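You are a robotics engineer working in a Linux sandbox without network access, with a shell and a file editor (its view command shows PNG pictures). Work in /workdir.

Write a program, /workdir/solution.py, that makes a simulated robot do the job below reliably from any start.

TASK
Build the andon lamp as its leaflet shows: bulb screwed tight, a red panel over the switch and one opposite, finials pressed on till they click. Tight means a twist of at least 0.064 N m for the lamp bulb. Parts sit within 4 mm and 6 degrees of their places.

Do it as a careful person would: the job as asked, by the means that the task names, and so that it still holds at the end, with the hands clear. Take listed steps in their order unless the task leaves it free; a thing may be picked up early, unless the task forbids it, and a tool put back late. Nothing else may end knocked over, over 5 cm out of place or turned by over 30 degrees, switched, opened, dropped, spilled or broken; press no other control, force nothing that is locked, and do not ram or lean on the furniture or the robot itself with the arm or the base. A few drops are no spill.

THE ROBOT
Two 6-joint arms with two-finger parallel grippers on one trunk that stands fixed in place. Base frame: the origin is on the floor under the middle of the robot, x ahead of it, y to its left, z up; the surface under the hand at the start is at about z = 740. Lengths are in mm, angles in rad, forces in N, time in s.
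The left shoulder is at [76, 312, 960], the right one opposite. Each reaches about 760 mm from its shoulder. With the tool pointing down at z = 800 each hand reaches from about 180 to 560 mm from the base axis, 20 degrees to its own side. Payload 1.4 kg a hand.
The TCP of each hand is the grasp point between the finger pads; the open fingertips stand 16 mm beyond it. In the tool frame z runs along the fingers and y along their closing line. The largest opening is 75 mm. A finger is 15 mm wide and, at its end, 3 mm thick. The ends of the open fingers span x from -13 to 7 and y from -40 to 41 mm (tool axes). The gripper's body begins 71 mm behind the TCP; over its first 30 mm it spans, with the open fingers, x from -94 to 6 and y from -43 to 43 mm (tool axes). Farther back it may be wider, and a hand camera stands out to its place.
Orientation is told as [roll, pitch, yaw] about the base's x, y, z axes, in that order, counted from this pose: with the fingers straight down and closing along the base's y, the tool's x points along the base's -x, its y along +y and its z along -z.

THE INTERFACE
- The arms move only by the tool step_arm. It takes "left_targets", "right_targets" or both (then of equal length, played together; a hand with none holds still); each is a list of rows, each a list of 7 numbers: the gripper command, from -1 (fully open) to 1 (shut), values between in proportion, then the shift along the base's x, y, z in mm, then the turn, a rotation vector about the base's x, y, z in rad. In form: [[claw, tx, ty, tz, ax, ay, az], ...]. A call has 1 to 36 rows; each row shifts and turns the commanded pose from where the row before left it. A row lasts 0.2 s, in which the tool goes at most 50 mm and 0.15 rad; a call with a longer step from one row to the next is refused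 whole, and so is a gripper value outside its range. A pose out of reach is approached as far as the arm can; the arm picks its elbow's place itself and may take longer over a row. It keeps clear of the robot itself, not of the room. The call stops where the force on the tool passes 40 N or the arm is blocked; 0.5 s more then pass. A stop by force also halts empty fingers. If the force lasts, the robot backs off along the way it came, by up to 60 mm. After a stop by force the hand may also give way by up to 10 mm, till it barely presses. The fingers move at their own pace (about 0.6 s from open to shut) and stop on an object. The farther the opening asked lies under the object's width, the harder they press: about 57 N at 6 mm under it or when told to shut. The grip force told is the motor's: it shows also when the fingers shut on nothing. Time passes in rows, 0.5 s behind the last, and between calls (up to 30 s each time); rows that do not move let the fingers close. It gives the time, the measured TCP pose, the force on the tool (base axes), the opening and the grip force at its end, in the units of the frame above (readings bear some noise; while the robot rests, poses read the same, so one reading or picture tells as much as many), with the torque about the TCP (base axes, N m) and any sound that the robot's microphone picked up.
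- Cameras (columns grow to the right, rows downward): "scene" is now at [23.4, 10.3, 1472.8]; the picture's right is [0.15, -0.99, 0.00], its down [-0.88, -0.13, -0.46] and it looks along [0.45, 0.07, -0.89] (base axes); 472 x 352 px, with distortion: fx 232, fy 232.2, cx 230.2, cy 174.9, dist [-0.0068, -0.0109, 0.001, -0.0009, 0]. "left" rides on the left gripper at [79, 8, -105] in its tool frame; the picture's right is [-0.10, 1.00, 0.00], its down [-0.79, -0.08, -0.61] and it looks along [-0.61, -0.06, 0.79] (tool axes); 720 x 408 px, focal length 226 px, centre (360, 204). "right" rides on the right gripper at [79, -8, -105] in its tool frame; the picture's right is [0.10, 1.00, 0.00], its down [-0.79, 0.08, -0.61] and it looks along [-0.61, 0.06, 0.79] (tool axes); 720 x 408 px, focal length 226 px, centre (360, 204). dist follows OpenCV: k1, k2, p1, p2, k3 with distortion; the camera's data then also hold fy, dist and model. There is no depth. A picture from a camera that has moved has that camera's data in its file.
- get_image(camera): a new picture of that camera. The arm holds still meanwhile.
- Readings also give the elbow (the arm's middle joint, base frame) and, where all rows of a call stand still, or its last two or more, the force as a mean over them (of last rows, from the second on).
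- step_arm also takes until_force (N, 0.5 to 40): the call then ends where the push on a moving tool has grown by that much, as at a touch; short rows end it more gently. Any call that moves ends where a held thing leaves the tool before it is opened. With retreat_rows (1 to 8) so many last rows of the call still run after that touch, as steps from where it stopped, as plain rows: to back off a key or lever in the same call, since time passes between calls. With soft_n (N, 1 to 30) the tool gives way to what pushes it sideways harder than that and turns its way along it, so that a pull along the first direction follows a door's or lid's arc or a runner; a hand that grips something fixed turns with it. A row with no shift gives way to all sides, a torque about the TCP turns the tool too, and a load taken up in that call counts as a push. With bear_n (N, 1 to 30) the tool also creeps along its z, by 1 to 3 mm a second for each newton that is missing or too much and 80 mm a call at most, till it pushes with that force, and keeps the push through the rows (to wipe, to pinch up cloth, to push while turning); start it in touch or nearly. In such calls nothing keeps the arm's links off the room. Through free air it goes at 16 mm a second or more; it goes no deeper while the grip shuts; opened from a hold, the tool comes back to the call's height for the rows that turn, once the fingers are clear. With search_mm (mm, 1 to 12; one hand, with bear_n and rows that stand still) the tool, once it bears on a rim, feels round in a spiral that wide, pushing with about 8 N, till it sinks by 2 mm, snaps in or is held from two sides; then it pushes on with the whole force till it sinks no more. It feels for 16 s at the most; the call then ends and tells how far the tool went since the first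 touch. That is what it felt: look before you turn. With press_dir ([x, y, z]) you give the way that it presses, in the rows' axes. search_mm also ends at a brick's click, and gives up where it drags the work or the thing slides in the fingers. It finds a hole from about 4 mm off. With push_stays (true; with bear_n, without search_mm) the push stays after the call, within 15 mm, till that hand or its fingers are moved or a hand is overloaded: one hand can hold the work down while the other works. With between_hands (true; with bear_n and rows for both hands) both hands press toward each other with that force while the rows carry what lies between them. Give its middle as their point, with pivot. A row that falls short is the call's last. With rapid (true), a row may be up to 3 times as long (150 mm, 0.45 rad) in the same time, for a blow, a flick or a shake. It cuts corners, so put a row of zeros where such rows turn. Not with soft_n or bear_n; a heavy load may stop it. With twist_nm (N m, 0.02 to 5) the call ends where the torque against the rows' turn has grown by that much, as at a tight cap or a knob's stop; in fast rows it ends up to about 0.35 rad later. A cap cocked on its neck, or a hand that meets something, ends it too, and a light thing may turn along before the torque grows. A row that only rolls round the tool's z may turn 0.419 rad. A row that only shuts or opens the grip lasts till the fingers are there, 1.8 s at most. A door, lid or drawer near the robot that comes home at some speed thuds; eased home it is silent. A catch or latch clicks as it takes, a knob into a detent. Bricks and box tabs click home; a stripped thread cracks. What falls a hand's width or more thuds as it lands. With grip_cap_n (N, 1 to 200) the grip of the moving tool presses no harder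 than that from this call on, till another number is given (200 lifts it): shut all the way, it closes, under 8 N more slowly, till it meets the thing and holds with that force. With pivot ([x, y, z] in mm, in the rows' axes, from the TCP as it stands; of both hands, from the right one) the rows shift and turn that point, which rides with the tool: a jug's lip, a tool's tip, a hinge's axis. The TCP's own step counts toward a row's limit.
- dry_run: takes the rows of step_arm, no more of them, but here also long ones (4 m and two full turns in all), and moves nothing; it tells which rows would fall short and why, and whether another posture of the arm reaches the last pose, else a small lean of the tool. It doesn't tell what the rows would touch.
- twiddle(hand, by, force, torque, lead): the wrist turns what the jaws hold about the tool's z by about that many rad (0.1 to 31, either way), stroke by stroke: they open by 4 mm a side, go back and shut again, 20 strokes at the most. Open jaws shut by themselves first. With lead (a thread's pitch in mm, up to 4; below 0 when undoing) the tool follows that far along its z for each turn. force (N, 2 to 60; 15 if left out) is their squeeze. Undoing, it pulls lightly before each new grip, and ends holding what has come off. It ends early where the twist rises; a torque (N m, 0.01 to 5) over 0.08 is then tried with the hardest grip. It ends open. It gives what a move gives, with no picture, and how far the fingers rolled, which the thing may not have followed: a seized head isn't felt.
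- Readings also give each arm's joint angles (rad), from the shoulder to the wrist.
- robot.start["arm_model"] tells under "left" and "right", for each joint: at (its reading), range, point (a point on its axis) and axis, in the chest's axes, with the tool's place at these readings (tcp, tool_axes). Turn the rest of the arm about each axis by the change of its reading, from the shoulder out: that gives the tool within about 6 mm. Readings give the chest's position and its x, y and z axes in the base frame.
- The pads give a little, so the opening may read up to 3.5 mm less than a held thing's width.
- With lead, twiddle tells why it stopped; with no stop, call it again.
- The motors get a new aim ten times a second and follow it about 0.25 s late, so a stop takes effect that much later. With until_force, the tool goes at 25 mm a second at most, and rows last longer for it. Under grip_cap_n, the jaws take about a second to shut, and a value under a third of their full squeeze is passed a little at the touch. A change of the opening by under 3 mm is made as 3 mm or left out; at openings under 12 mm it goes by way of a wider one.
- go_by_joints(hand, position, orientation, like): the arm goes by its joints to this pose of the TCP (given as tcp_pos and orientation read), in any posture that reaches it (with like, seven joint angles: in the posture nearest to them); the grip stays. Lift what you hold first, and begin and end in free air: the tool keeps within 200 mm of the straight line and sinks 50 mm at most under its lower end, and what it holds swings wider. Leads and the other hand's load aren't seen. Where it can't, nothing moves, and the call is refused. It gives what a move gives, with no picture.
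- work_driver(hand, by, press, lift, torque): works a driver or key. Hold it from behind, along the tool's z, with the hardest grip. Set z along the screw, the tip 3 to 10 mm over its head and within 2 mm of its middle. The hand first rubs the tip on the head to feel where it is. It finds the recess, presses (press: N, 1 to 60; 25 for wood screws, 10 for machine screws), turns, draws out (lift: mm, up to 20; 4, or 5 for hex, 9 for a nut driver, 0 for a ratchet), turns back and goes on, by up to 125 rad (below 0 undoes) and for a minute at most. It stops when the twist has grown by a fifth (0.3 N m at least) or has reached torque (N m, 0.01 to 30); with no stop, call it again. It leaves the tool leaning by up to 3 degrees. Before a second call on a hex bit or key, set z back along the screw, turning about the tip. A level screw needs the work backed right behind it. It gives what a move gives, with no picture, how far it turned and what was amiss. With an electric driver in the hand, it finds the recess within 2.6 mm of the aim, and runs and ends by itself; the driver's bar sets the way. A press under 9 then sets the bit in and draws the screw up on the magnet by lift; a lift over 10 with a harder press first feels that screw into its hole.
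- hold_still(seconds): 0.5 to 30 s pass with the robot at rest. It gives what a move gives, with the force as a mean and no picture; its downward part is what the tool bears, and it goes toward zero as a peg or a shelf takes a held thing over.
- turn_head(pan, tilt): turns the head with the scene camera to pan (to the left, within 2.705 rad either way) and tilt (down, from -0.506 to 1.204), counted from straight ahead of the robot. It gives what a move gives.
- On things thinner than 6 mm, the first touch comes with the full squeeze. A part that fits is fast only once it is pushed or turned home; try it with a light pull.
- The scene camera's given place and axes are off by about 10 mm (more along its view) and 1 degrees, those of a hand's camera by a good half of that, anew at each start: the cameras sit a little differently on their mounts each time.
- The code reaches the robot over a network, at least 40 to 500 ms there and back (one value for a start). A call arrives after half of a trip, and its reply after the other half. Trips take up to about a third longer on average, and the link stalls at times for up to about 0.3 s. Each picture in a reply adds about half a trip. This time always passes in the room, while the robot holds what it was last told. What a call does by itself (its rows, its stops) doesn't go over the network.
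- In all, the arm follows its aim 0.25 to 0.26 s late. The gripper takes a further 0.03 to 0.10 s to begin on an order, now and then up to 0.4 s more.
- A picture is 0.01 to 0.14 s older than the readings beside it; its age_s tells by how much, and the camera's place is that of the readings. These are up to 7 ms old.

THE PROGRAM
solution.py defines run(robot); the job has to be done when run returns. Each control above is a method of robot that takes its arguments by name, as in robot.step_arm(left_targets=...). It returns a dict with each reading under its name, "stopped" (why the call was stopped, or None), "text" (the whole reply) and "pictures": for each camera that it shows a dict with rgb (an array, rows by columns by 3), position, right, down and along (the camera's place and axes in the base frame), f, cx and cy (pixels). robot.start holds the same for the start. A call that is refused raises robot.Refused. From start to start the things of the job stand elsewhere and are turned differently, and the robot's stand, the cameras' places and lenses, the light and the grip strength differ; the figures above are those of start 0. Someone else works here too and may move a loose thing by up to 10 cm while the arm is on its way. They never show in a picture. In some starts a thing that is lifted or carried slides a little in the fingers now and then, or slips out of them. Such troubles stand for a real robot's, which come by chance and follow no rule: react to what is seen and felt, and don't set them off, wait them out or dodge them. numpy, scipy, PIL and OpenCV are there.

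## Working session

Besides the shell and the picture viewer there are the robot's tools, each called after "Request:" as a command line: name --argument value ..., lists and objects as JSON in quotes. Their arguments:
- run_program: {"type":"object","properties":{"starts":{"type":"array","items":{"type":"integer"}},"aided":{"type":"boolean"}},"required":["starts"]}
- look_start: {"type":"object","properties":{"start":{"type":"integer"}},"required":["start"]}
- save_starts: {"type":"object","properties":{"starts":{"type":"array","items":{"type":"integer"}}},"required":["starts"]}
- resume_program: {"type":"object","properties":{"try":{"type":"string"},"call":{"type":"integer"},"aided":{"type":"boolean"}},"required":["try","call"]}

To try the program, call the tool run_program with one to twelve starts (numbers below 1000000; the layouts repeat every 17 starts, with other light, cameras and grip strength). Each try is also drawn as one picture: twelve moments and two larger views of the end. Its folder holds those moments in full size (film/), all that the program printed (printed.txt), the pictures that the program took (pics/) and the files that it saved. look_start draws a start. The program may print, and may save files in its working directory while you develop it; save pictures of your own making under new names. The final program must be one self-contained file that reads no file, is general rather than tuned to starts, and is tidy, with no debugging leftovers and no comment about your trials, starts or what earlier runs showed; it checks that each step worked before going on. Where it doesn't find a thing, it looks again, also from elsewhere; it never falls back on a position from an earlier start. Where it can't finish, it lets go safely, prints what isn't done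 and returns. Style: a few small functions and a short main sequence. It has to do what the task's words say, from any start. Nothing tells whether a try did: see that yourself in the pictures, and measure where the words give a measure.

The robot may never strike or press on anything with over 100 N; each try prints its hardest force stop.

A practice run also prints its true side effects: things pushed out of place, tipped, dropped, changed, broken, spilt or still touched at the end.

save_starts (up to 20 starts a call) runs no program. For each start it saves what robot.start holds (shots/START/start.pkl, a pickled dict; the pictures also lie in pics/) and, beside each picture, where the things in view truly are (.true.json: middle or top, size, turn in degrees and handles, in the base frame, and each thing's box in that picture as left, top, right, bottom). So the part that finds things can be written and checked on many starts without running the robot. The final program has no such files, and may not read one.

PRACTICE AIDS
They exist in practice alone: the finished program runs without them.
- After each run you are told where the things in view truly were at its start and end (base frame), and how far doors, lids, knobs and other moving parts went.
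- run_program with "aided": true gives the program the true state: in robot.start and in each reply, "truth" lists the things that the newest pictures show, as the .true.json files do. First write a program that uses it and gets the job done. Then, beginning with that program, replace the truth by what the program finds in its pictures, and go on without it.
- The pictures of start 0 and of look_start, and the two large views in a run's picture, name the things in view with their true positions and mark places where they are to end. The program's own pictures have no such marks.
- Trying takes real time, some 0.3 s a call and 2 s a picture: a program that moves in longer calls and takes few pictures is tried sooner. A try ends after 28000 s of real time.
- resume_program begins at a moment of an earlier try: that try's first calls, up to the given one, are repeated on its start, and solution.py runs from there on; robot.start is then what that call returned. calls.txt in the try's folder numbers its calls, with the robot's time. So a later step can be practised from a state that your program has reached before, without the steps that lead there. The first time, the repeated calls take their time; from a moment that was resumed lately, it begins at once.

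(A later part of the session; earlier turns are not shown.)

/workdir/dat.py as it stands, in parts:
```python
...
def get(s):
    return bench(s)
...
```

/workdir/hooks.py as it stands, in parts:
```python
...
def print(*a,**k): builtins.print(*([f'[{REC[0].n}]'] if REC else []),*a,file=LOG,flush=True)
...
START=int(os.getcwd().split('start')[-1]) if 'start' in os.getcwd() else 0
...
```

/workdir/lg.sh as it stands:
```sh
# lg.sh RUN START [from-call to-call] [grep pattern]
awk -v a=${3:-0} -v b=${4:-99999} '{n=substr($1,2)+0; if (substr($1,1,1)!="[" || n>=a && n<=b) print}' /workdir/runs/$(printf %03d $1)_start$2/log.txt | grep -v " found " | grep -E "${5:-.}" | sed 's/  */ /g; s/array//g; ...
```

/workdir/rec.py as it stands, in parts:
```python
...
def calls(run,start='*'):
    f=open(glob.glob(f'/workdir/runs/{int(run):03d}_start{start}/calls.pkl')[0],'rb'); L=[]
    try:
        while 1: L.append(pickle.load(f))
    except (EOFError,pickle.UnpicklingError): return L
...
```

Request:
run_program --starts '[52,53,55,56,57,58,60,63,64,65]' --aided true

```text
start 52: the program ran to its end; ended at 2227 s after 671 calls; force stops 1, the hardest at 40 N; side effects: none; picture: runs/022_start52/film.png
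truly, at the start (base frame, mm): battery pack middle [628.0, 41.0, 755.0], turned 91.0 degrees; bulb holder middle [306.0, -199.0, 766.0], turned -123.0 degrees; lamp post middle [565.0, -170.0, 839.0], turned -90.0 degrees; red lamp panel middle [333.0, 170.0, 813.0], turned -90.0 degrees; plain rail middle [389.0, 271.0, 756.0], turned -12.0 degrees; lamp post middle [565.0, -230.0, 839.0], turned -90.0 degrees; cream lamp panel middle [403.0, 170.0, 813.0], turned -90.0 degrees; plain rail middle [359.0, 419.0, 756.0], turned 172.0 degrees; lamp post middle [565.0, -290.0, 839.0], turned -90.0 degrees; red lamp panel middle [473.0, 170.0, 813.0], turned -90.0 degrees; lipped rail middle [563.0, 358.0, 762.0], turned -75.0 degrees; lamp post middle [565.0, -350.0, 839.0], turned -90.0 degrees; cream lamp panel middle [543.0, 170.0, 813.0], turned -90.0 degrees; lipped rail middle [427.0, 502.0, 751.0], turned -21.0 degrees; lamp bulb middle [326.0, -284.0, 767.0], turned 55.0 degrees; brass finial middle [448.0, 146.0, 760.0], turned 93.0 degrees
truly, at the end (base frame, mm): lamp post middle [478.0, -269.0, 855.0], turned 173.0 degrees; red lamp panel middle [423.0, -263.0, 849.0], turned 173.0 degrees; plain rail middle [376.0, -202.0, 917.0], turned -97.0 degrees; lamp post middle [369.0, -257.0, 855.0], turned 173.0 degrees; cream lamp panel middle [485.0, -215.0, 849.0], turned -97.0 degrees; plain rail middle [485.0, -215.0, 917.0], turned 84.0 degrees; lamp post middle [491.0, -161.0, 855.0], turned -97.0 degrees; red lamp panel middle [436.0, -154.0, 849.0], turned 173.0 degrees; lipped rail middle [426.0, -253.0, 923.0], turned 163.0 degrees; lamp post middle [382.0, -147.0, 855.0], turned 173.0 degrees; cream lamp panel middle [376.0, -202.0, 849.0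], turned -97.0 degrees; lipped rail middle [436.0, -155.0, 923.0], turned 173.0 degrees; brass finial middle [532.0, 297.0, 760.0], turned 42.0 degrees; brass finial middle [525.0, -221.0, 760.0], turned 170.0 degrees; brass finial middle [565.0, -351.0, 775.0], turned -79.0 degrees; brass finial middle [571.0, -424.0, 760.0], turned 60.0 degrees
filled 15 of 19

start 53: the program ran to its end; ended at 773 s after 265 calls; force stops 0; side effects: none; picture: runs/022_start53/film.png
truly, at the start (base frame, mm): battery pack middle [664.0, 88.0, 748.0], turned 89.0 degrees; bulb holder middle [639.0, -173.0, 762.0], turned 140.0 degrees; lamp post middle [565.0, -120.0, 839.0], turned -90.0 degrees; red lamp panel middle [333.0, 220.0, 813.0], turned -90.0 degrees; plain rail middle [440.0, 325.0, 756.0], turned 0.0 degrees; lamp post middle [565.0, -180.0, 839.0], turned -90.0 degrees; cream lamp panel middle [403.0, 220.0, 813.0], turned -90.0 degrees; plain rail middle [525.0, 507.0, 754.0], turned -157.0 degrees; lamp post middle [565.0, -240.0, 839.0], turned -90.0 degrees; red lamp panel middle [473.0, 220.0, 813.0], turned -90.0 degrees; lipped rail middle [531.0, 416.0, 762.0], turned -6.0 degrees; lamp post middle [565.0, -300.0, 839.0], turned -90.0 degrees; cream lamp panel middle [543.0, 220.0, 813.0], turned -90.0 degrees; lipped rail middle [351.0, 484.0, 762.0], turned -129.0 degrees; lamp bulb middle [498.0, -407.0, 764.0], turned -71.0 degrees; brass finial middle [520.0, -86.0, 760.0], turned 150.0 degrees
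truly, at the end (base frame, mm): battery pack middle [458.0, 51.0, 771.0], turned 91.0 degrees; bulb holder middle [457.0, 50.0, 796.0], turned -89.0 degrees; lamp post middle [565.0, -120.0, 839.0], turned -90.0 degrees; red lamp panel middle [333.0, 220.0, 813.0], turned -90.0 degrees; plain rail middle [440.0, 325.0, 756.0], turned 0.0 degrees; lamp post middle [366.0, -236.0, 760.0], turned -152.0 degrees; cream lamp panel middle [403.0, 220.0, 813.0], turned -90.0 degrees; plain rail middle [525.0, 508.0, 754.0], turned -158.0 degrees; lamp post middle [565.0, -240.0, 839.0], turned -90.0 degrees; red lamp panel middle [473.0, 220.0, 813.0], turned -90.0 degrees; lipped rail middle [531.0, 416.0, 762.0], turned -6.0 degrees; lamp post middle [565.0, -300.0, 839.0], turned -90.0 degrees; cream lamp panel middle [543.0, 220.0, 813.0], turned -90.0 degrees; lipped rail middle [351.0, 484.0, 762.0], turned -129.0 degrees; lamp bulb middle [497.0, -407.0, 764.0], turned -73.0 degrees; brass finial middle [520.0, -86.0, 760.0], turned 150.0 degrees
filled 2 of 19

start 55: the program ran to its end; ended at 359 s after 116 calls; force stops 0; side effects: none; picture: runs/022_start55/film.png
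truly, at the start (base frame, mm): battery pack middle [310.0, 202.0, 759.0], turned -76.0 degrees; bulb holder middle [264.0, 124.0, 766.0], turned -44.0 degrees; lamp post middle [515.0, -20.0, 839.0], turned -90.0 degrees; red lamp panel middle [283.0, 320.0, 813.0], turned -90.0 degrees; plain rail middle [257.0, 499.0, 756.0], turned 81.0 degrees; lamp post middle [515.0, -80.0, 839.0], turned -90.0 degrees; cream lamp panel middle [353.0, 320.0, 813.0], turned -90.0 degrees; plain rail middle [390.0, 470.0, 756.0], turned 0.0 degrees; lamp post middle [515.0, -140.0, 839.0], turned -90.0 degrees; red lamp panel middle [423.0, 320.0, 813.0], turned -90.0 degrees; lipped rail middle [390.0, 515.0, 762.0], turned 0.0 degrees; lamp post middle [515.0, -200.0, 839.0], turned -90.0 degrees; cream lamp panel middle [493.0, 320.0, 813.0], turned -90.0 degrees; lipped rail middle [422.0, 626.0, 749.0], turned 17.0 degrees; lamp bulb middle [276.0, -138.0, 767.0], turned -79.0 degrees; brass finial middle [565.0, -54.0, 760.0], turned -29.0 degrees
truly, at the end (base frame, mm): bulb holder middle [440.0, 150.0, 796.0], turned -90.0 degrees; lamp post middle [515.0, -20.0, 839.0], turned -90.0 degrees; red lamp panel middle [283.0, 320.0, 813.0], turned -90.0 degrees; plain rail middle [257.0, 499.0, 756.0], turned 81.0 degrees; lamp post middle [515.0, -80.0, 839.0], turned -90.0 degrees; cream lamp panel middle [353.0, 320.0, 813.0], turned -90.0 degrees; plain rail middle [390.0, 470.0, 756.0], turned 0.0 degrees; lamp post middle [515.0, -140.0, 839.0], turned -90.0 degrees; red lamp panel middle [423.0, 320.0, 813.0], turned -90.0 degrees; lipped rail middle [390.0, 515.0, 762.0], turned 0.0 degrees; lamp post middle [515.0, -200.0, 839.0], turned -90.0 degrees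; cream lamp panel middle [493.0, 320.0, 813.0], turned -90.0 degrees; lipped rail middle [422.0, 626.0, 749.0], turned 17.0 degrees; lamp bulb middle [387.0, 120.0, 803.0], turned -136.0 degrees; brass finial middle [565.0, -54.0, 760.0], turned -29.0 degrees; brass finial middle [428.0, -6.0, 760.0], turned 49.0 degrees
filled 3 of 19

start 56: the program ran to its end; ended at 772 s after 189 calls; force stops 0; side effects: none; picture: runs/022_start56/film.png
truly, at the start (base frame, mm): battery pack middle [317.0, -303.0, 759.0], turned -76.0 degrees; bulb holder middle [226.0, -164.0, 765.0], turned 127.0 degrees; lamp post middle [515.0, -220.0, 839.0], turned -90.0 degrees; red lamp panel middle [283.0, 120.0, 813.0], turned -90.0 degrees; plain rail middle [390.0, 225.0, 756.0], turned 0.0 degrees; lamp post middle [515.0, -280.0, 839.0], turned -90.0 degrees; cream lamp panel middle [353.0, 120.0, 813.0], turned -90.0 degrees; plain rail middle [449.0, 479.0, 745.0], turned -147.0 degrees; lamp post middle [515.0, -340.0, 839.0], turned -90.0 degrees; red lamp panel middle [423.0, 120.0, 813.0], turned -90.0 degrees; lipped rail middle [352.0, 323.0, 762.0], turned 67.0 degrees; cream lamp panel middle [493.0, 120.0, 813.0], turned -90.0 degrees; lipped rail middle [521.0, 296.0, 762.0], turned -69.0 degrees; brass finial middle [218.0, -61.0, 748.0], turned -128.0 degrees; brass finial middle [597.0, -245.0, 749.0], turned -167.0 degrees; brass finial middle [240.0, -294.0, 760.0], turned 57.0 degrees
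truly, at the end (base frame, mm): bulb holder middle [440.0, -49.0, 796.0], turned -90.0 degrees; lamp post middle [515.0, -220.0, 839.0], turned -90.0 degrees; red lamp panel middle [283.0, 120.0, 813.0], turned -90.0 degrees; plain rail middle [390.0, 225.0, 756.0], turned 0.0 degrees; lamp post middle [515.0, -279.0, 839.0], turned -91.0 degrees; cream lamp panel middle [353.0, 120.0, 813.0], turned -90.0 degrees; plain rail middle [449.0, 479.0, 745.0], turned -147.0 degrees; lamp post middle [365.0, -337.0, 760.0], turned 141.0 degrees; red lamp panel middle [423.0, 120.0, 813.0], turned -90.0 degrees; lipped rail middle [352.0, 323.0, 762.0], turned 67.0 degrees; lamp post middle [313.0, -302.0, 760.0], turned -48.0 degrees; cream lamp panel middle [493.0, 120.0, 813.0], turned -90.0 degrees; lipped rail middle [521.0, 296.0, 762.0], turned -69.0 degrees; lamp bulb middle [629.0, 23.0, 756.0], turned 80.0 degrees; brass finial middle [218.0, -61.0, 748.0], turned -128.0 degrees; brass finial middle [597.0, -245.0, 749.0], turned -167.0 degrees
filled 3 of 19

start 57: the program ran to its end; ended at 329 s after 73 calls; force stops 0; side effects: none; picture: runs/022_start57/film.png
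truly, at the start (base frame, mm): battery pack middle [242.0, -128.0, 759.0], turned 178.0 degrees; bulb holder middle [379.0, -188.0, 766.0], turned -59.0 degrees; lamp post middle [515.0, -120.0, 839.0], turned -90.0 degrees; red lamp panel middle [283.0, 220.0, 813.0], turned -90.0 degrees; plain rail middle [390.0, 325.0, 756.0], turned 0.0 degrees; lamp post middle [515.0, -180.0, 839.0], turned -90.0 degrees; cream lamp panel middle [353.0, 220.0, 813.0], turned -90.0 degrees; plain rail middle [351.0, 372.0, 756.0], turned 179.0 degrees; lamp post middle [515.0, -240.0, 839.0], turned -90.0 degrees; red lamp panel middle [423.0, 220.0, 813.0], turned -90.0 degrees; lipped rail middle [499.0, 469.0, 762.0], turned 40.0 degrees; lamp post middle [515.0, -300.0, 839.0], turned -90.0 degrees; cream lamp panel middle [493.0, 220.0, 813.0], turned -90.0 degrees; lipped rail middle [332.0, 529.0, 749.0], turned -179.0 degrees; lamp bulb middle [455.0, -323.0, 767.0], turned -14.0 degrees; brass finial middle [582.0, -16.0, 748.0], turned -71.0 degrees
truly, at the end (base frame, mm): battery pack middle [440.0, 50.0, 771.0], turned 90.0 degrees; bulb holder middle [302.0, -187.0, 766.0], turned -54.0 degrees; lamp post middle [515.0, -120.0, 839.0], turned -90.0 degrees; red lamp panel middle [283.0, 220.0, 813.0], turned -90.0 degrees; plain rail middle [390.0, 325.0, 756.0], turned 0.0 degrees; lamp post middle [515.0, -180.0, 839.0], turned -90.0 degrees; cream lamp panel middle [353.0, 220.0, 813.0], turned -90.0 degrees; plain rail middle [351.0, 372.0, 756.0], turned 179.0 degrees; lamp post middle [515.0, -240.0, 839.0], turned -90.0 degrees; red lamp panel middle [423.0, 220.0, 813.0], turned -90.0 degrees; lipped rail middle [499.0, 469.0, 762.0], turned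 40.0 degrees; lamp post middle [515.0, -300.0, 839.0], turned -90.0 degrees; cream lamp panel middle [493.0, 220.0, 813.0], turned -90.0 degrees; lipped rail middle [332.0, 529.0, 749.0], turned -179.0 degrees; lamp bulb middle [458.0, -322.0, 767.0], turned 17.0 degrees; brass finial middle [311.0, -346.0, 759.0], turned 178.0 degrees
filled 1 of 19

start 58: the program ran to its end; ended at 369 s after 104 calls; force stops 0; side effects: none; picture: runs/022_start58/film.png
truly, at the start (base frame, mm): battery pack middle [331.0, -89.0, 759.0], turned -147.0 degrees; bulb holder middle [652.0, -230.0, 761.0], turned -108.0 degrees; lamp post middle [565.0, -220.0, 839.0], turned -90.0 degrees; red lamp panel middle [333.0, 120.0, 813.0], turned -90.0 degrees; plain rail middle [440.0, 225.0, 756.0], turned 0.0 degrees; lamp post middle [565.0, -280.0, 839.0], turned -90.0 degrees; cream lamp panel middle [403.0, 120.0, 813.0], turned -90.0 degrees; plain rail middle [440.0, 270.0, 756.0], turned 0.0 degrees; lamp post middle [565.0, -340.0, 839.0], turned -90.0 degrees; red lamp panel middle [473.0, 120.0, 813.0], turned -90.0 degrees; lipped rail middle [440.0, 315.0, 762.0], turned 0.0 degrees; lamp post middle [565.0, -400.0, 839.0], turned -90.0 degrees; cream lamp panel middle [543.0, 120.0, 813.0], turned -90.0 degrees; lipped rail middle [500.0, 414.0, 758.0], turned 60.0 degrees; lamp bulb middle [500.0, -461.0, 767.0], turned -99.0 degrees; brass finial middle [474.0, -204.0, 760.0], turned -28.0 degrees
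truly, at the end (base frame, mm): battery pack middle [454.0, -52.0, 771.0], turned -90.0 degrees; bulb holder middle [652.0, -230.0, 760.0], turned -108.0 degrees; lamp post middle [343.0, -381.0, 760.0], turned 154.0 degrees; red lamp panel middle [333.0, 120.0, 813.0], turned -90.0 degrees; plain rail middle [440.0, 225.0, 756.0], turned 0.0 degrees; lamp post middle [565.0, -280.0, 839.0], turned -90.0 degrees; cream lamp panel middle [403.0, 120.0, 813.0], turned -90.0 degrees; plain rail middle [440.0, 270.0, 756.0], turned 0.0 degrees; lamp post middle [565.0, -340.0, 839.0], turned -90.0 degrees; red lamp panel middle [473.0, 120.0, 813.0], turned -90.0 degrees; lipped rail middle [440.0, 315.0, 762.0], turned 0.0 degrees; lamp post middle [565.0, -400.0, 839.0], turned -90.0 degrees; cream lamp panel middle [543.0, 120.0, 813.0], turned -90.0 degrees; lipped rail middle [500.0, 415.0, 758.0], turned 59.0 degrees; lamp bulb middle [502.0, -463.0, 767.0], turned -56.0 degrees; brass finial middle [474.0, -204.0, 760.0], turned -28.0 degrees
filled 1 of 19

start 60: the program ran to its end; ended at 1202 s after 341 calls; force stops 0; side effects: none; picture: runs/022_start60/film.png
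truly, at the start (base frame, mm): battery pack middle [313.0, -56.0, 759.0], turned -167.0 degrees; bulb holder middle [391.0, -170.0, 766.0], turned -21.0 degrees; lamp post middle [565.0, -70.0, 839.0], turned -90.0 degrees; red lamp panel middle [333.0, 270.0, 813.0], turned -90.0 degrees; plain rail middle [440.0, 375.0, 756.0], turned 0.0 degrees; lamp post middle [565.0, -130.0, 839.0], turned -90.0 degrees; cream lamp panel middle [403.0, 270.0, 813.0], turned -90.0 degrees; plain rail middle [455.0, 620.0, 749.0], turned 152.0 degrees; lamp post middle [565.0, -190.0, 839.0], turned -90.0 degrees; red lamp panel middle [473.0, 270.0, 813.0], turned -90.0 degrees; lipped rail middle [440.0, 465.0, 762.0], turned 0.0 degrees; lamp post middle [565.0, -250.0, 839.0], turned -90.0 degrees; cream lamp panel middle [543.0, 270.0, 813.0], turned -90.0 degrees; lipped rail middle [440.0, 510.0, 762.0], turned 0.0 degrees; lamp bulb middle [484.0, -283.0, 767.0], turned 14.0 degrees; brass finial middle [428.0, -107.0, 760.0], turned -7.0 degrees
truly, at the end (base frame, mm): lamp post middle [495.0, 160.0, 855.0], turned -86.0 degrees; red lamp panel middle [499.0, 105.0, 849.0], turned -86.0 degrees; plain rail middle [440.0, 375.0, 756.0], turned 0.0 degrees; lamp post middle [503.0, 50.0, 855.0], turned -86.0 degrees; cream lamp panel middle [440.0, 156.0, 849.0], turned 4.0 degrees; plain rail middle [455.0, 620.0, 749.0], turned 152.0 degrees; lamp post middle [385.0, 152.0, 855.0], turned 5.0 degrees; red lamp panel middle [389.0, 96.0, 849.0], turned -85.0 degrees; lipped rail middle [440.0, 465.0, 762.0], turned 0.0 degrees; lamp post middle [393.0, 42.0, 855.0], turned -86.0 degrees; cream lamp panel middle [545.0, 270.0, 813.0], turned -90.0 degrees;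 lipped rail middle [440.0, 510.0, 762.0], turned 0.0 degrees; lamp bulb middle [444.0, 101.0, 822.0], turned 159.0 degrees; brass finial middle [586.0, 67.0, 760.0], turned -53.0 degrees; brass finial middle [428.0, -107.0, 760.0], turned -7.0 degrees; brass finial middle [415.0, -17.0, 760.0], turned -70.0 degrees
filled 10 of 19

start 63: the program ran to its end; ended at 2362 s after 819 calls; force stops 4, the hardest at 56 N; side effects: an plinth tipped; an panel3 is still touched; an finial3 is still touched; an rail1 is still touched; an rail2 is still touched; an rail3 is still touched; picture: runs/022_start63/film.png
truly, at the start (base frame, mm): battery pack middle [322.0, -86.0, 759.0], turned 9.0 degrees; bulb holder middle [291.0, -261.0, 766.0], turned 99.0 degrees; lamp post middle [565.0, -170.0, 839.0], turned -90.0 degrees; red lamp panel middle [333.0, 170.0, 813.0], turned -90.0 degrees; plain rail middle [440.0, 275.0, 756.0], turned 0.0 degrees; lamp post middle [565.0, -230.0, 839.0], turned -90.0 degrees; cream lamp panel middle [403.0, 170.0, 813.0], turned -90.0 degrees; plain rail middle [381.0, 322.0, 756.0], turned 5.0 degrees; lamp post middle [565.0, -290.0, 839.0], turned -90.0 degrees; red lamp panel middle [473.0, 170.0, 813.0], turned -90.0 degrees; lipped rail middle [344.0, 392.0, 762.0], turned -177.0 degrees; lamp post middle [565.0, -350.0, 839.0], turned -90.0 degrees; cream lamp panel middle [543.0, 170.0, 813.0], turned -90.0 degrees; lipped rail middle [368.0, 488.0, 754.0], turned 30.0 degrees; lamp bulb middle [423.0, -408.0, 767.0], turned -18.0 degrees; brass finial middle [362.0, 77.0, 760.0], turned 95.0 degrees
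truly, at the end (base frame, mm): lamp post middle [442.0, -247.0, 914.0], turned 23.0 degrees; red lamp panel middle [491.0, -219.0, 912.0], turned 24.0 degrees; plain rail middle [473.0, -326.0, 911.0], turned 113.0 degrees; lamp post middle [542.0, -201.0, 917.0], turned 24.0 degrees; cream lamp panel middle [455.0, -275.0, 869.0], turned 114.0 degrees; plain rail middle [578.0, -277.0, 915.0], turned 118.0 degrees; lamp post middle [471.0, -312.0, 830.0], turned 116.0 degrees; red lamp panel middle [520.0, -287.0, 829.0], turned 22.0 degrees; lipped rail middle [512.0, -273.0, 960.0], turned 25.0 degrees; lamp post middle [575.0, -264.0, 833.0], turned 25.0 degrees; cream lamp panel middle [557.0, -228.0, 872.0], turned 117.0 degrees; lipped rail middle [538.0, -338.0, 879.0], turned 28.0 degrees; brass finial middle [653.0, 67.0, 748.0], turned 162.0 degrees; brass finial middle [629.0, 27.0, 749.0], turned 80.0 degrees; brass finial middle [502.0, -305.0, 848.0], turned 124.0 degrees; brass finial middle [476.0, 54.0, 759.0], turned -41.0 degrees
CRASH

start 64: the program ran to its end; ended at 2560 s after 645 calls; force stops 0; side effects: none; picture: runs/022_start64/film.png
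truly, at the start (base frame, mm): battery pack middle [270.0, -195.0, 759.0], turned 171.0 degrees; bulb holder middle [448.0, -220.0, 766.0], turned 100.0 degrees; lamp post middle [515.0, -120.0, 839.0], turned -90.0 degrees; red lamp panel middle [283.0, 220.0, 813.0], turned -90.0 degrees; plain rail middle [390.0, 325.0, 756.0], turned 0.0 degrees; lamp post middle [515.0, -180.0, 839.0], turned -90.0 degrees; cream lamp panel middle [353.0, 220.0, 813.0], turned -90.0 degrees; plain rail middle [316.0, 401.0, 756.0], turned -177.0 degrees; lamp post middle [515.0, -240.0, 839.0], turned -90.0 degrees; red lamp panel middle [423.0, 220.0, 813.0], turned -90.0 degrees; lipped rail middle [383.0, 533.0, 751.0], turned 31.0 degrees; lamp post middle [515.0, -300.0, 839.0], turned -90.0 degrees; cream lamp panel middle [493.0, 220.0, 813.0], turned -90.0 degrees; lipped rail middle [390.0, 460.0, 762.0], turned 0.0 degrees; lamp bulb middle [562.0, -239.0, 767.0], turned 86.0 degrees; brass finial middle [345.0, -220.0, 760.0], turned -104.0 degrees
truly, at the end (base frame, mm): bulb holder middle [440.0, 51.0, 796.0], turned 90.0 degrees; lamp post middle [515.0, -120.0, 839.0], turned -90.0 degrees; red lamp panel middle [283.0, 220.0, 813.0], turned -90.0 degrees; plain rail middle [390.0, 325.0, 756.0], turned 0.0 degrees; lamp post middle [515.0, -180.0, 839.0], turned -90.0 degrees; cream lamp panel middle [353.0, 220.0, 813.0], turned -90.0 degrees; plain rail middle [316.0, 401.0, 756.0], turned -177.0 degrees; lamp post middle [421.0, -187.0, 760.0], turned -8.0 degrees; red lamp panel middle [423.0, 220.0, 813.0], turned -90.0 degrees; lipped rail middle [383.0, 533.0, 751.0], turned 31.0 degrees; lamp post middle [311.0, -259.0, 760.0], turned -137.0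 degrees; cream lamp panel middle [493.0, 220.0, 813.0], turned -90.0 degrees; lipped rail middle [390.0, 460.0, 762.0], turned 0.0 degrees; lamp bulb middle [562.0, -239.0, 767.0], turned 85.0 degrees; brass finial middle [551.0, -138.0, 760.0], turned -135.0 degrees; brass finial middle [345.0, -220.0, 760.0], turned -104.0 degrees
filled 2 of 19

start 65: the program ran to its end; ended at 1719 s after 581 calls; force stops 0; side effects: none; picture: runs/022_start65/film.png
truly, at the start (base frame, mm): battery pack middle [558.0, 72.0, 759.0], turned -126.0 degrees; bulb holder middle [421.0, -220.0, 766.0], turned 151.0 degrees; lamp post middle [515.0, -170.0, 839.0], turned -90.0 degrees; red lamp panel middle [283.0, 170.0, 813.0], turned -90.0 degrees; plain rail middle [455.0, 293.0, 756.0], turned 150.0 degrees; lamp post middle [515.0, -230.0, 839.0], turned -90.0 degrees; cream lamp panel middle [353.0, 170.0, 813.0], turned -90.0 degrees; plain rail middle [427.0, 513.0, 745.0], turned -154.0 degrees; lamp post middle [515.0, -290.0, 839.0], turned -90.0 degrees; red lamp panel middle [423.0, 170.0, 813.0], turned -90.0 degrees; lipped rail middle [279.0, 367.0, 762.0], turned 90.0 degrees; lamp post middle [515.0, -350.0, 839.0], turned -90.0 degrees; cream lamp panel middle [493.0, 170.0, 813.0], turned -90.0 degrees; lipped rail middle [408.0, 390.0, 762.0], turned 13.0 degrees; lamp bulb middle [528.0, -402.0, 767.0], turned 24.0 degrees; brass finial middle [239.0, 20.0, 760.0], turned 93.0 degrees
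truly, at the end (base frame, mm): lamp post middle [474.0, 56.0, 855.0], turned -88.0 degrees; red lamp panel middle [476.0, 1.0, 849.0], turned -88.0 degrees; plain rail middle [419.0, 54.0, 917.0], turned -178.0 degrees; lamp post middle [478.0, -54.0, 855.0], turned -88.0 degrees; cream lamp panel middle [420.0, 54.0, 849.0], turned 2.0 degrees; plain rail middle [423.0, -56.0, 918.0], turned 2.0 degrees; lamp post middle [364.0, 52.0, 855.0], turned -88.0 degrees; red lamp panel middle [366.0, -2.0, 849.0], turned -88.0 degrees; lipped rail middle [366.0, -2.0, 923.0], turned -88.0 degrees; lamp post middle [368.0, -57.0, 855.0], turned -88.0 degrees; cream lamp panel middle [423.0, -56.0, 849.0], turned 1.0 degrees; lipped rail middle [476.0, 1.0, 923.0], turned -87.0 degrees; brass finial middle [474.0, 56.0, 944.0], turned 125.0 degrees; brass finial middle [478.0, -54.0, 944.0], turned 169.0 degrees; brass finial middle [364.0, 52.0, 944.0], turned 31.0 degrees; brass finial middle [368.0, -57.0, 944.0], turned -156.0 degrees
filled 19 of 19
```

```bash
cd /workdir
for s in 52 53 55 56 57 58 60 63 64 65; do echo "--- $s"; W=150 ./lg.sh 22 $s 0 9999 "setback|Giving|== end|Error" | awk '{k=$0; sub(/^\[[0-9]+\] /,"",k); if(k==p){c++} else {if(c)print "   x" c+1; c=0; print} p=k} END{if(c)print "   x" c+1}' | head -24; done
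```

```text
--- 52
[234] setback: the post does not go in
   x2
[297] setback: the red panel does not go in
   x3
[367] setback: the cream panel does not go in
   x3
[470] setback: the lipped rail does not go in
[498] setback: the finial lies otherwise than it seemed
[520] setback: the right arm was stopped: stopped in row 5 (right hand): the arm was blocked; the commanded pose is now the measured one
   x3
[559] setback: the right arm was stopped: stopped in row 31 (right hand): the arm was blocked (hand on something outside); the commanded pose is now t
[560] setback: the right arm was stopped: stopped in row 10 (right hand): the held thing left the tool; the commanded pose is now the measured one
[563] setback: the right arm was stopped: stopped in row 11 (right hand): the force on the tool passed its limit at 40 N (the readings are from after 
[565] setback: the finial lies otherwise than it seemed
   x2
[590] setback: the left arm was stopped: stopped in row 4 (left hand): the arm was blocked (hand on something outside); the commanded pose is now the 
[594] setback: out of the left arm's reach
[623] setback: the left arm was stopped: stopped in row 4 (left hand): the arm was blocked; the commanded pose is now the measured one
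[643] setback: the left arm was stopped: stopped in row 4 (left hand): the arm was blocked (hand on something outside); the commanded pose is now the 
   x2
[669] Giving up: the left arm was stopped: stopped in row 4 (left hand): the arm was blocked (hand on something outside); the commanded pose is now th
[671] == end t=2227 cpu=333 15
--- 53
[61] setback: the fingers do not get round the battery
[102] setback: the battery does not go in
[136] setback: out of the right arm's reach
[170] setback: the fingers do not get round the bulb
   x2
[179] setback: the bulb is not where it was
[189] setback: the bulb lies otherwise than it seemed
   x3
[200] setback: the fingers do not get round the bulb
   x10
[263] Giving up: the fingers do not get round the bulb Not done: bulb, post, post, post, post, red panel, red panel, cream panel, cream panel, plain r
[265] == end t=772 cpu=221 2
--- 55
[43] setback: the battery lies otherwise than it seemed
[45] setback: the battery is not where it was
   x2
[82] setback: the bulb lies otherwise than it seemed
[102] setback: the fingers missed the bulb
   x3
[114] Giving up: the fingers missed the bulb Not done: post, post, post, post, red panel, red panel, cream panel, cream panel, plain rail, plain rail,
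[116] == end t=358 cpu=122 3
--- 56
[135] setback: the post is not where it was
[175] setback: the fingers missed the bulb
   x3
[187] Giving up: the fingers missed the bulb Not done: post, post, post, post, red panel, red panel, cream panel, cream panel, plain rail, plain rail,
[189] == end t=772 cpu=327 3
--- 57
[71] setback: the holder lies otherwise than it seemed
[71] setback: no grasp reaches the part
   x15
[71] Giving up: no grasp reaches the part Not done: holder, bulb, post, post, post, post, red panel, red panel, cream panel, cream panel, plain rail, 
[73] == end t=328 cpu=126 1
--- 58
[102] setback: the holder lies otherwise than it seemed
[102] setback: no grasp reaches the part
   x14
[102] Giving up: no grasp reaches the part Not done: holder, bulb, post, post, post, post, red panel, red panel, cream panel, cream panel, plain rail,
[104] == end t=369 cpu=140 1
--- 60
[91] setback: the bulb is not where it was
[282] setback: the red panel does not go in
[339] setback: no grasp reaches the part
   x16
[339] Giving up: no grasp reaches the part Not done: cream panel, plain rail, plain rail, lipped rail, lipped rail, finial, finial, finial, finial
[341] == end t=1201 cpu=209 10
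--- 63
[72] setback: the finial lies otherwise than it seemed
   x2
[89] setback: the battery is not where it was
[300] setback: the red panel does not go in
[353] setback: the cream panel does not go in
   x2
[429] setback: the plain rail does not go in
   x2
[462] setback: the lipped rail does not go in
[488] setback: the lipped rail lies otherwise than it seemed
[506] setback: the finial lies otherwise than it seemed
[526] setback: the right arm was stopped: stopped in row 5 (right hand): the arm was blocked; the commanded pose is now the measured one
   x3
[597] setback: the finial lies otherwise than it seemed
[660] setback: the right arm was stopped: stopped in row 5 (right hand): the arm was blocked; the commanded pose is now the measured one
   x6
[756] setback: the right arm was stopped: stopped in row 22 (right hand): the arm was blocked; the commanded pose is now the measured one
[767] setback: the finial lies otherwise than it seemed
   x2
[771] setback: the finial is not where it was
[794] setback: the right arm was stopped: stopped in row 3 (right hand): the force on the tool passed its limit at 40 N (the readings are from after t
[806] setback: the right arm was stopped: stopped in row 3 (right hand): the force on the tool passed its limit at 56 N (the readings are from after t
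[807] setback: the right arm was stopped: stopped in row 27 (right hand): the force on the tool passed its limit at 46 N (the readings are from after 
[807] Giving up: the right arm was stopped: stopped in row 27 (right hand): the force on the tool passed its limit at 46 N (the readings are from afte
--- 64
[42] setback: the battery is not where it was
   x3
[125] setback: no bulb is in sight
   x14
[630] setback: the post is not where it was
[643] Giving up: the post is not where it was Not done: bulb, post, post, post, post, red panel, red panel, cream panel, cream panel, plain rail, plai
[645] == end t=2560 cpu=881 2
--- 65
[323] setback: the cream panel does not go in
   x5
[407] setback: the plain rail does not go in
[481] setback: the lipped rail does not go in
[560] setback: the finial lies otherwise than it seemed
[581] == end t=1719 cpu=308 19
```

```bash
cd /workdir; W=200 ./lg.sh 22 52 494 566; echo; W=200 ./lg.sh 22 65 505 581 | head -60
```

```text
[496] check 0.41 0.7 433 [0.7 -0.4 -0 -1.1 1.1 2.1] 0.74 438 [0.7 -1 -0.8 -9.5 9.8 3.2] (([1.2, -0.1, 0.5]), -94.0, 0)
[496] == finial [55 55] call 496 t=1681 cpu=235
[496] move finial left 2.9 [-42.3 146 9.1] to [21.6 52.4 192.6] None [25 25] 16.0
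[498] seen 0.61 0.81 0.5 1 True [0.6 -0.5 -1.2 810.4 1345.4 4.1]
[498] setback: the finial lies otherwise than it seemed
[498] move finial right 3.4 [-7.3 -151 9.2] to [21.5 52.1 192.6] None [40 40] 16.0
[501] seen 0.57 0.89 0.54 0 True [-0.1 -0.7 -0.1 -0.1 0 -4.7]
[503] at grasp [-1.2 0.5 0 -0.8 1.6 3.7] [-0.1 -1.1 0] (([-34.7, 297.7, -0.1]), 93.0, 0)
[504] shut 14.8 15.6 54.2 [-1.1 0.4 0.1 -0.7 1.6 3.7] [0.2 0 -0.2]
[507] grasp 0.43 0.52 88 [0.3 0 0.2 -0.1 -0.2 0.1] [-0.3 -0 1.6 0.6 9.8 -0.5]
[507] over 0.4 [0.2 -0.3 -0.8 2.9 3.9 4.4] lamp [-37.3 1.4 -71.1] seat [0.8 -0.1] [0.5] (([-64.1, 93.5, -204.9]), 93.0, 0)
[509] near [1 0.8 4.1 5 -7.1 0.8] [0 0 0]
[510] in [1.1 1.8 -7.3 9.3 -6.9 1.9] [-3.2 -1.6 -1.5] [1 -9 3]
[511] press 2 [-0.6 -1.7 0.5 -2.2 2 2.1] [1.3 0.2 1.9] 14.8 
[512] press 4 [-2.1 0.1 -0.6 -0.9 0.1 5.7] [0.8 0.5 2.7] 14.8 
[513] press 8 [-2.2 -2.3 -2.5 -5.4 8.3 2.8] [-5.6 -3.7 3.8] 14.8 
[514] press 11 [-1.9 -1.4 -3.8 -2.5 7.5 4.6] [1.2 0.1 11] 14.8 
[515] press 14 [-4.3 -1.2 -5.5 -4.7 11.6 3] [-1.4 -0.7 12.1] 14.8 
[516] press 17 [-3.6 -2.3 -7 -4 13 2.2] [-1.6 -0.8 15.5] 14.8 
[517] press 20 [-4.7 -1.5 -8.7 -5.4 15.1 5.6] [-1.5 -0.5 17.7] 14.8 
[520] setback: the right arm was stopped: stopped in row 5 (right hand): the arm was blocked; the commanded pose is now the measured one
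[520] move finial right 4.8 [-0.9 0 12.7] to [22.3 52.2 192.6] None [180 40] 15.0
[522] grasp 0.35 0.38 72 [0.5 0 0.3 -0.1 -0.6 0] [0.1 -0.1 1.6 0.3 1.8 0.3]
[522] over 0.48 [2.1 2.3 17.8 37.1 -25.7 23.5] lamp [-36.7 -0.5 -73] seat [0.3 -0] [0.78] (([-62.4, 98 , -186.3]), 93.0, 0)
[524] grasp 0.37 0.45 77 [0.5 -0 0.4 -0.1 -0.9 0] [-0.1 -0.2 2 1 6 -0.9]
[524] over 0.41 [2.3 4 7.1 22.6 -19.7 5.8] lamp [-36.6 -0.7 -73.4] seat [0.2 0] [0.64] (([-62.3, 99.8, -197]), 93.0, 0)
[526] grasp 0.51 0.52 77 [0.6 0 0.4 0 -0.8 -0.1] [0 -0.1 1.2 1.4 -33.7 -1.2]
[526] over 0.34 [2 2.5 2.4 7.6 -13.8 0.2] lamp [-36.8 -0.4 -72.5] seat [-0.5 0.3] [0.48] (([-61.4, 97.8, -201.7]), 93.0, 0)
[527] near [-1.2 -0.2 0.4 4.8 7.1 0.6] [0 0 0]
[528] in [-0 2 -0.5 19.4 -4.1 4.2] [3.2 2.1 2.3] [-11 13 -1]
[529] press 2 [-1 0.3 9.8 6.2 0.9 3.3] [-3.2 -2.1 -2.5] 14.6 stops so far: 1
[530] press 4 [-2.6 -0.8 3.3 -7.5 5.1 0.7] [-3.5 -2.4 -2.5] 14.6 stops so far: 1
[531] press 8 [-2.1 -1.6 -2.1 -9.2 9.4 0] [5.3 2.5 5.8] 14.6 stops so far: 1
[532] press 11 [-2.6 -1.4 -3.8 -5.6 4.5 -0.4] [4 2.3 11.8] 14.6 stops so far: 1
[533] press 14 [-4.5 -1.6 -5.6 -5.3 4.6 3.6] [0 0.9 12.1] 14.6 stops so far: 1
[534] press 17 [-5.7 -2.3 -6.9 -4.3 8 2.8] [0.4 0 13.3] 14.6 stops so far: 1
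[535] press 20 [-6.4 -2 -8.5 -7.6 10.7 6.2] [-2.9 -1.6 14.1] 14.6 stops so far: 1
[536] press 23 [-7.9 -2.9 -11.6 -7.4 14.4 6.4] [2.5 1.5 20.3] 14.6 stops so far: 1
[539] setback: the right arm was stopped: stopped in row 5 (right hand): the arm was blocked; the commanded pose is now the measured one
[539] move finial right 8.0 [-0.6 0 12.9] to [21.5 50.7 192.6] None [180 40] 15.0
[541] grasp 0.41 0.4 65 [0.5 0 0.4 -0.1 -0.7 0] [0.1 0 1.2 -0.9 -13.7 1]
[541] over 0.39 [2.2 3.6 16.6 31.1 -20 4.7] lamp [-37.6 -0.9 -70] seat [-0.6 0.3] [0.6] (([-60.3, 99.2, -187.5]), 93.0, 0)
[543] grasp 0.41 0.36 78 [0.4 -0 0.3 0 -0.6 -0.1] [0 0 1.3 0 74.1 0.1]
[543] over 0.37 [2.1 4 7.4 21.4 -21.1 5.6] lamp [-37.5 -1.1 -70.2] seat [-0.5 0.3] [0.59] (([-60.7, 99.8, -196.7]), 93.0, 0)
[545] grasp 0.44 0.52 84 [0.5 -0 0.5 -0.1 -0.7 0] [-0.1 -0.1 1.7 1 -5.4 -0.9]
[545] over 0.29 [2.2 0.9 -1.9 8.8 -8.2 2.4] lamp [-37.4 -1.3 -70.3] seat [-0.1 0.2] [0.41] (([-61., 97., -206]), 93.0, 0)
[547] near [0.3 3 4.7 10.9 -10 4.4] [0 0 0]
[548] in [1.1 5.8 9.3 42.2 -28.5 9.1] [1.8 0 3.7] [3 10 6]
[549] press 2 [-1.4 -0.2 11.6 -0.8 5.6 3.5] [-0.7 0.3 -0.5] 14.6 stops so far: 2
[550] press 4 [-2.6 -2.3 1.3 -17.3 16.5 0.5] [-2.2 -0.5 -0.4] 14.6 stops so far: 2
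[551] press 8 [-1.2 -0.5 -3.8 -5.2 8.9 0.7] [1 0.3 6.9] 14.6 stops so far: 2
[552] press 11 [-2 -0.9 -5.5 -1.6 9.6 2.8] [0.6 0.4 11.3] 14.6 stops so far: 2
[553] press 14 [-3.7 -0.4 -7.6 -0.1 14.3 4.2] [-3 -2.5 12.5] 14.6 stops so far: 2
[554] press 17 [-4.5 0.5 -8.9 2.2 15.1 5.4] [-2.1 -0.8 15.4] 14.6 stops so far: 2
[555] press 20 [-5.8 0.5 -12 0.7 19.5 8.7] [-0.4 0.6 19.8] 14.6 stops so far: 2
[558] setback: the right arm was stopped: stopped in row 5 (right hand): the arm was blocked; the commanded pose is now the measured one
[558] move finial right 4.5 [-0.7 -0 12.9] to [-136.1 -247.3 9.1] 0 [180 40] 15.0
[559] setback: the right arm was stopped: stopped in row 31 (right hand): the arm was blocked (hand on something outside); the commanded pose is now the measured one
[559] move finial right 4.8 [-0.7 -0 12.9] to [-59.1 -225.5 9.1] 0 [180 40] 16.0
[560] setback: the right arm was stopped: stopped in row 10 (right hand): the held thing left the tool; the commanded pose is now the measured one
[563] setback: the right arm was stopped: stopped in row 11 (right hand): the force on the tool passed its limit at 40 N (the readings are from after the stop); the commanded pose is now the measured 
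[563] move finial right 4.8 [64.5 -259.6 9.1] to [21.2 49.9 192.6] None [35 35] 16.0
[565] seen 0.48 0.8 0.49 1 True [-27.8 31.4 -1.3 1500.6 464.1 -4.3]
[565] setback: the finial lies otherwise than it seemed
[565] move finial left 7.1 [-41.7 145.5 7.9] to [23.3 51.4 192.6] None [6 90] 16.0

[505] press 11 [-0.9 0 -0.8 3.4 3.9 3.7] [-0.1 -0.4 10.2] 14.4 
[506] press 14 [-1 1.3 -1.6 6 3 2.8] [-0.3 0.2 12.9] 14.4 
[507] press 17 [-2.5 1.1 -2.1 6 3 1.8] [-1.2 -0.1 15.5] 14.4 
[508] press 20 [-2.7 1.4 -2.8 8.7 6.5 3.1] [-1.2 1.2 17.6] 14.4 
[509] press 23 [-3 1.7 -4.2 9.7 8.8 0.3] [-2.2 0.7 20.5] 14.4 
[510] press 26 [-4.2 2.8 -10.6 16.9 22.9 2.4] [-0.4 0.2 24.4] 14.4 heard: snap
[514] check 0.68 0.63 113 [0 -0.1 0.3 -0 0 -0] 0.49 56 [0.3 0.6 -10.2 -18.5 26.8 2.5] (([0.5, -1.7, 0.4]), 125.0, 0)
[514] == finial [55 -55] call 514 t=1549 cpu=284
[514] move finial right 2.4 [-203.1 -77.5 9] to [37.4 -52.1 192.6] None [25 25] 16.0
[517] seen 0.67 1.0 0.61 0 True [-0.7 1.1 0.1 0 0 -1.8]
[519] at grasp [0.6 0 0.7 2.2 -2.2 -2.3] [-0.5 0 0.3] (([237.8, 132.5, 183.9]), 125.0, 0)
[520] shut 14.6 15.6 57.9 [0.5 0 0.7 2.2 -2.2 -2.3] [-1.1 -0.4 0.6]
[523] grasp 0.56 0.6 117 [-0.6 0 -0.6 0.1 -0.3 0.1] [-0.1 0 -1.4 -0.9 -50.2 0.2]
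[523] over 0.73 [1.9 0.5 1 3.5 -5.7 -4.9] lamp [-19.5 -0.6 36.2] seat [-0.2 0.5] [0.0] (([-1.4, 109.4, -19.1]), 125.0, 0)
[524] near [0.6 0.2 -1.4 0.5 2.9 -5.7] [0 0 0]
[525] in [-0.3 0.7 -7 3.7 -2.8 5.2] [1.6 0.4 0.7] [-4 1 -1]
[526] press 2 [-0.8 -1 0.5 -6.4 1.2 2.6] [-3.1 0 -0.3] 14.6 
[527] press 4 [-0.6 -0.9 -0.8 -10.4 1 2.7] [-5.2 -0.7 1.1] 14.6 
[528] press 8 [-0.1 -1.7 -1.9 -13.4 0.9 0.7] [-0.3 0.6 6.9] 14.6 
[529] press 11 [-0.2 -2 -2.6 -6.2 -3.1 2.4] [1.6 0.1 11.7] 14.6 
[530] press 14 [-1.3 -0.9 -3.7 -8.5 2.8 1.5] [-0.6 -0.8 12] 14.6 
[531] press 17 [-1.1 -2.7 -5.4 -11.4 2.8 1.6] [0.7 -0.8 15.6] 14.6 heard: snap
[535] check 0.75 0.79 87 [-0 -0.5 0.1 0.1 -0 0] 0.73 100 [0 -0.6 1.4 5.8 -1.3 0.4] (([-3.7, 108.8, 0.4]), 125.0, 0)
[535] == finial [-55 55] call 535 t=1604 cpu=293
[535] move finial left 2.1 [49.3 354.3 9.1] to [-75.6 52.1 192.6] None [15 15] 16.0
[538] seen 0.57 0.91 0.58 0 True [-0.2 -0.3 -0 0.1 -0.2 2.2]
[539] at grasp [0.9 0.1 0.4 -2.4 -1.5 2.9] [-0.6 -0.2 0.1] (([-15.1, -298 , 183.9]), 125.0, 0)
[540] shut 14.6 15.6 57.9 [0.7 -0 0.4 -2.4 -1.5 2.9] [0.9 -0.3 0.2]
[543] grasp 0.64 0.7 113 [-0.4 -0 0.1 -0.5 -0.3 0.2] [-0.3 0.1 0.2 0.2 -164.4 -0.4]
[543] over 0.67 [-0.3 1.5 0.1 -2.8 0.9 19.9] lamp [-19.4 -0.4 37.9] seat [0.4 0.4] [0.69] (([109.7, 4.7, -20]), 125.0, 0)
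[544] near [0.6 0.1 0 -2 -2 -1.2] [0 0 0]
[545] in [0.3 0 -6.5 -2.1 -1.7 1.7] [-0.4 -1.2 -0.4] [-1 1 -2]
[546] press 2 [-0.9 1.2 1.5 1.4 2.5 5.5] [0.9 -0.1 0.1] 14.6 
[547] press 4 [-0.5 0.9 0.6 3.1 3.4 5.5] [-1.8 1.3 1] 14.6 
[548] press 8 [-0.8 0.5 0.2 -0.3 1.5 3.4] [-0.2 0.8 6] 14.6 
[549] press 11 [-0.7 0.8 -0 0.6 -0.5 -0.1] [-0.3 0.3 9.4] 14.6 
[550] press 14 [-0.5 1.1 -0.3 1.5 2 -0.5] [0.7 -1.1 13.7] 14.6 
[551] press 17 [-0.7 1.1 -0.5 4.1 1.3 0] [0.5 -0.3 15.9] 14.6 
[552] press 20 [-0.7 1.1 -1 6.7 2.8 2.1] [0.3 -0.9 20.3] 14.6 
[553] press 23 [-2.5 1 -3.5 11.7 8.4 -1.2] [0.2 -2.3 22.1] 14.6 heard: snap
[557] check 0.66 0.62 128 [0.1 0.1 -0.1 0.1 -0 -0.1] 0.65 125 [0.3 -0.3 -0.9 61.7 26.2 3.8] (([109.4, 2.8, 0.4]), 125.0, 0)
[557] == finial [-55 -55] call 557 t=1656 cpu=300
[557] move finial right 3.9 [23.3 -426.1 7.9] to [-72.1 -56.5 192.6] None [20 70] 16.0
[560] seen 0.8 0.8 0.45 0 True [-0.5 2.3 1.2 -1551.8 -242.8 -0.9]
[560] setback: the finial lies otherwise than it seemed
[560] move finial right 1.9 [22.8 -423.8 9.1] to [-72.1 -56.5 192.6] None [15 15] 16.0
[562] seen 0.73 0.83 0.49 0 True [-0.5 0.1 -0 -0.1 0.2 7.5]
[563] at grasp [-0.9 -0.2 -0.9 -3.6 2.3 0.6] [-0.6 0 -0.1] (([11.7, 479.7, 183.9]), 125.0, 0)
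[564] shut 14.6 15.6 57.8 [-0.8 -0.3 -0.9 -2 1.2 2.1] [0.2 -1.2 0.1]
[567] grasp 0.63 0.35 110 [-0.5 -0 -0.1 -0.4 -0.5 0.2] [-0.1 0.1 0.8 -2 -261.1 0.1]
[567] over 0.7 [-2.7 -0.5 -0.7 -2.3 -8.2 1.8] lamp [-19.2 -0.5 32.8] seat [0.1 0.3] [0.69] (([103.5, 112.5, -20.8]), 125.0, 0)
[568] near [0.2 -0.7 0.4 -1.6 2.4 1.4] [0 0 0]
[569] in [0.7 0.7 -6.5 2.5 -8 3.2] [1.2 0.1 -0.3] [-4 1 2]
[570] press 2 [-0.5 0.4 0.9 -3.6 -1.5 6.3] [-0.1 -0.3 0.2] 14.6 
[571] press 4 [-0 0.1 0.2 -1.6 -2.4 5] [0.4 -0.9 2.2] 14.6 
[572] press 8 [-0.3 0.2 -0.2 -2.6 -2.4 6] [1.5 0.4 7.3] 14.6 
[573] press 11 [-0.4 -0.1 -1.2 -2.6 -2.4 6] [0.1 0.5 9] 14.6 
[574] press 14 [-0.2 -0.4 -1.6 -3.5 -3.4 3.7] [-1.4 -1.7 12.2] 14.6 
[575] press 17 [-0.5 -1.2 -3.1 -3.5 -3.4 3.7] [-1.3 -1.8 13.1] 14.6 heard: snap
[579] check 0.73 0.75 116 [0.3 0 0 -0.2 -0 -0] 0.29 73 [-2 -3.1 -10.3 24.7 -2.9 2.9] (([105.8, 114.1, 0.4]), 125.0, 0)
```

```bash
cd /workdir; export OMP_NUM_THREADS=1; cat > t40.py <<'E'
"""raw calls: t40.py RUN START from to  (commanded offset accumulates from the first call)"""
from dbg import *
C=rec.calls(sys.argv[1],sys.argv[2]); np.set_printoptions(precision=2,suppress=True,linewidth=220)
for n in range(int(sys.argv[3]),int(sys.argv[4])+1):
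    name,k,r=C[n]
    if name!='step_arm': print(n,name); continue
    h='left' if 'left_targets' in k else 'right'; rows=np.array(k[h+'_targets'])
    txt=' | '.join(l for l in r['text'].split('\n') if not l.startswith(('time','left','right','chest','head pan','truth')))[:int(os.environ.get('W',150))]
    print(n,h[0],len(rows),'claw %.2f'%rows[0,0],'sum',rows[:,1:4].sum(0).round(),rows[:,4:].sum(0),'pos',r[h+'_tcp_pos'],'F',r[h+'_ft_force'],'w',r[h+'_grip_width'],txt)
E
python t40.py 22 52 509 521; python t40.py 22 52 535 538
```

```text
509 r 11 claw 1.00 sum [-0.  0.  8.] [ 0.01 -0.01  0.  ] pos [508.1, 58.1, 989.4] F [-2.8, -1.7, -1.1] w 14.8 
510 r 20 claw 1.00 sum [ -1.  -1. -19.] [-0.01  0.01 -0.  ] pos [508.0, 59.2, 971.9] F [-3.2, -1.6, -1.5] w 14.8 
511 r 5 claw 1.00 sum [ -4.  -4. -12.] [-0.03  0.03 -0.  ] pos [506.5, 55.8, 971.0] F [1.3, 0.2, 1.9] w 14.8 
512 r 5 claw 1.00 sum [ -5.  -4. -14.] [-0.03  0.03 -0.  ] pos [504.9, 57.6, 969.9] F [0.8, 0.5, 2.7] w 14.8 
513 r 5 claw 1.00 sum [-10. -10. -26.] [-0.06  0.06 -0.01] pos [505.0, 55.3, 967.8] F [-5.6, -3.7, 3.8] w 14.8 
514 r 5 claw 1.00 sum [ -8.  -8. -20.] [-0.05  0.05 -0.01] pos [505.3, 56.2, 966.6] F [1.2, 0.1, 11.0] w 14.8 
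515 r 5 claw 1.00 sum [ -9.  -8. -18.] [-0.05  0.05 -0.  ] pos [502.9, 56.5, 964.8] F [-1.4, -0.7, 12.1] w 14.8 
516 r 5 claw 1.00 sum [-10.  -9. -18.] [-0.05  0.05 -0.  ] pos [503.6, 55.3, 963.3] F [-1.6, -0.8, 15.5] w 14.8 
517 r 5 claw 1.00 sum [-10.  -9. -16.] [-0.05  0.05 -0.  ] pos [502.5, 56.2, 961.5] F [-1.5, -0.5, 17.7] w 14.8 
518 r 5 claw 1.00 sum [-11. -10. -16.] [-0.05  0.05 -0.  ] pos [505.6, 59.9, 969.9] F [0.4, 0.7, 0.3] w 14.8 heard: snap | stops so far: 1 | stopped in row 5 (right hand): the arm was blocked; the commanded pose is now the measured one
519 r 1 claw 1.00 sum [0. 0. 0.] [ 0. -0. -0.] pos [505.5, 59.8, 969.8] F [-1.6, -0.8, -0.1] w 14.8 stops so far: 1
520 r 10 claw 1.00 sum [ 0. -0. 21.] [-0. -0.  0.] pos [504.9, 56.2, 976.1] F [-7.2, -4.7, -4.6] w 14.6 stops so far: 1
521 r 9 claw 1.00 sum [ 2. -2. -0.] [-0.02  0.01 -0.01] pos [505.8, 53.9, 973.0] F [-1.0, 0.4, -1.9] w 14.6 stops so far: 1
535 r 5 claw 1.00 sum [-10.  -9. -16.] [-0.05  0.05 -0.  ] pos [500.0, 54.6, 962.1] F [-2.9, -1.6, 14.1] w 14.6 stops so far: 1
536 r 5 claw 1.00 sum [-11.  -9. -15.] [-0.05  0.05 -0.  ] pos [498.5, 53.8, 959.0] F [2.5, 1.5, 20.3] w 14.6 stops so far: 1
537 r 5 claw 1.00 sum [-11. -10. -16.] [-0.05  0.05 -0.  ] pos [502.5, 58.6, 969.5] F [-0.5, -0.3, 1.9] w 14.6 stops so far: 2 | stopped in row 5 (right hand): the arm was blocked; the commanded pose is now the measured one
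538 r 1 claw 1.00 sum [0. 0. 0.] [ 0. -0.  0.] pos [502.4, 58.6, 969.6] F [-0.8, -0.5, 1.2] w 14.6 stops so far: 2
```

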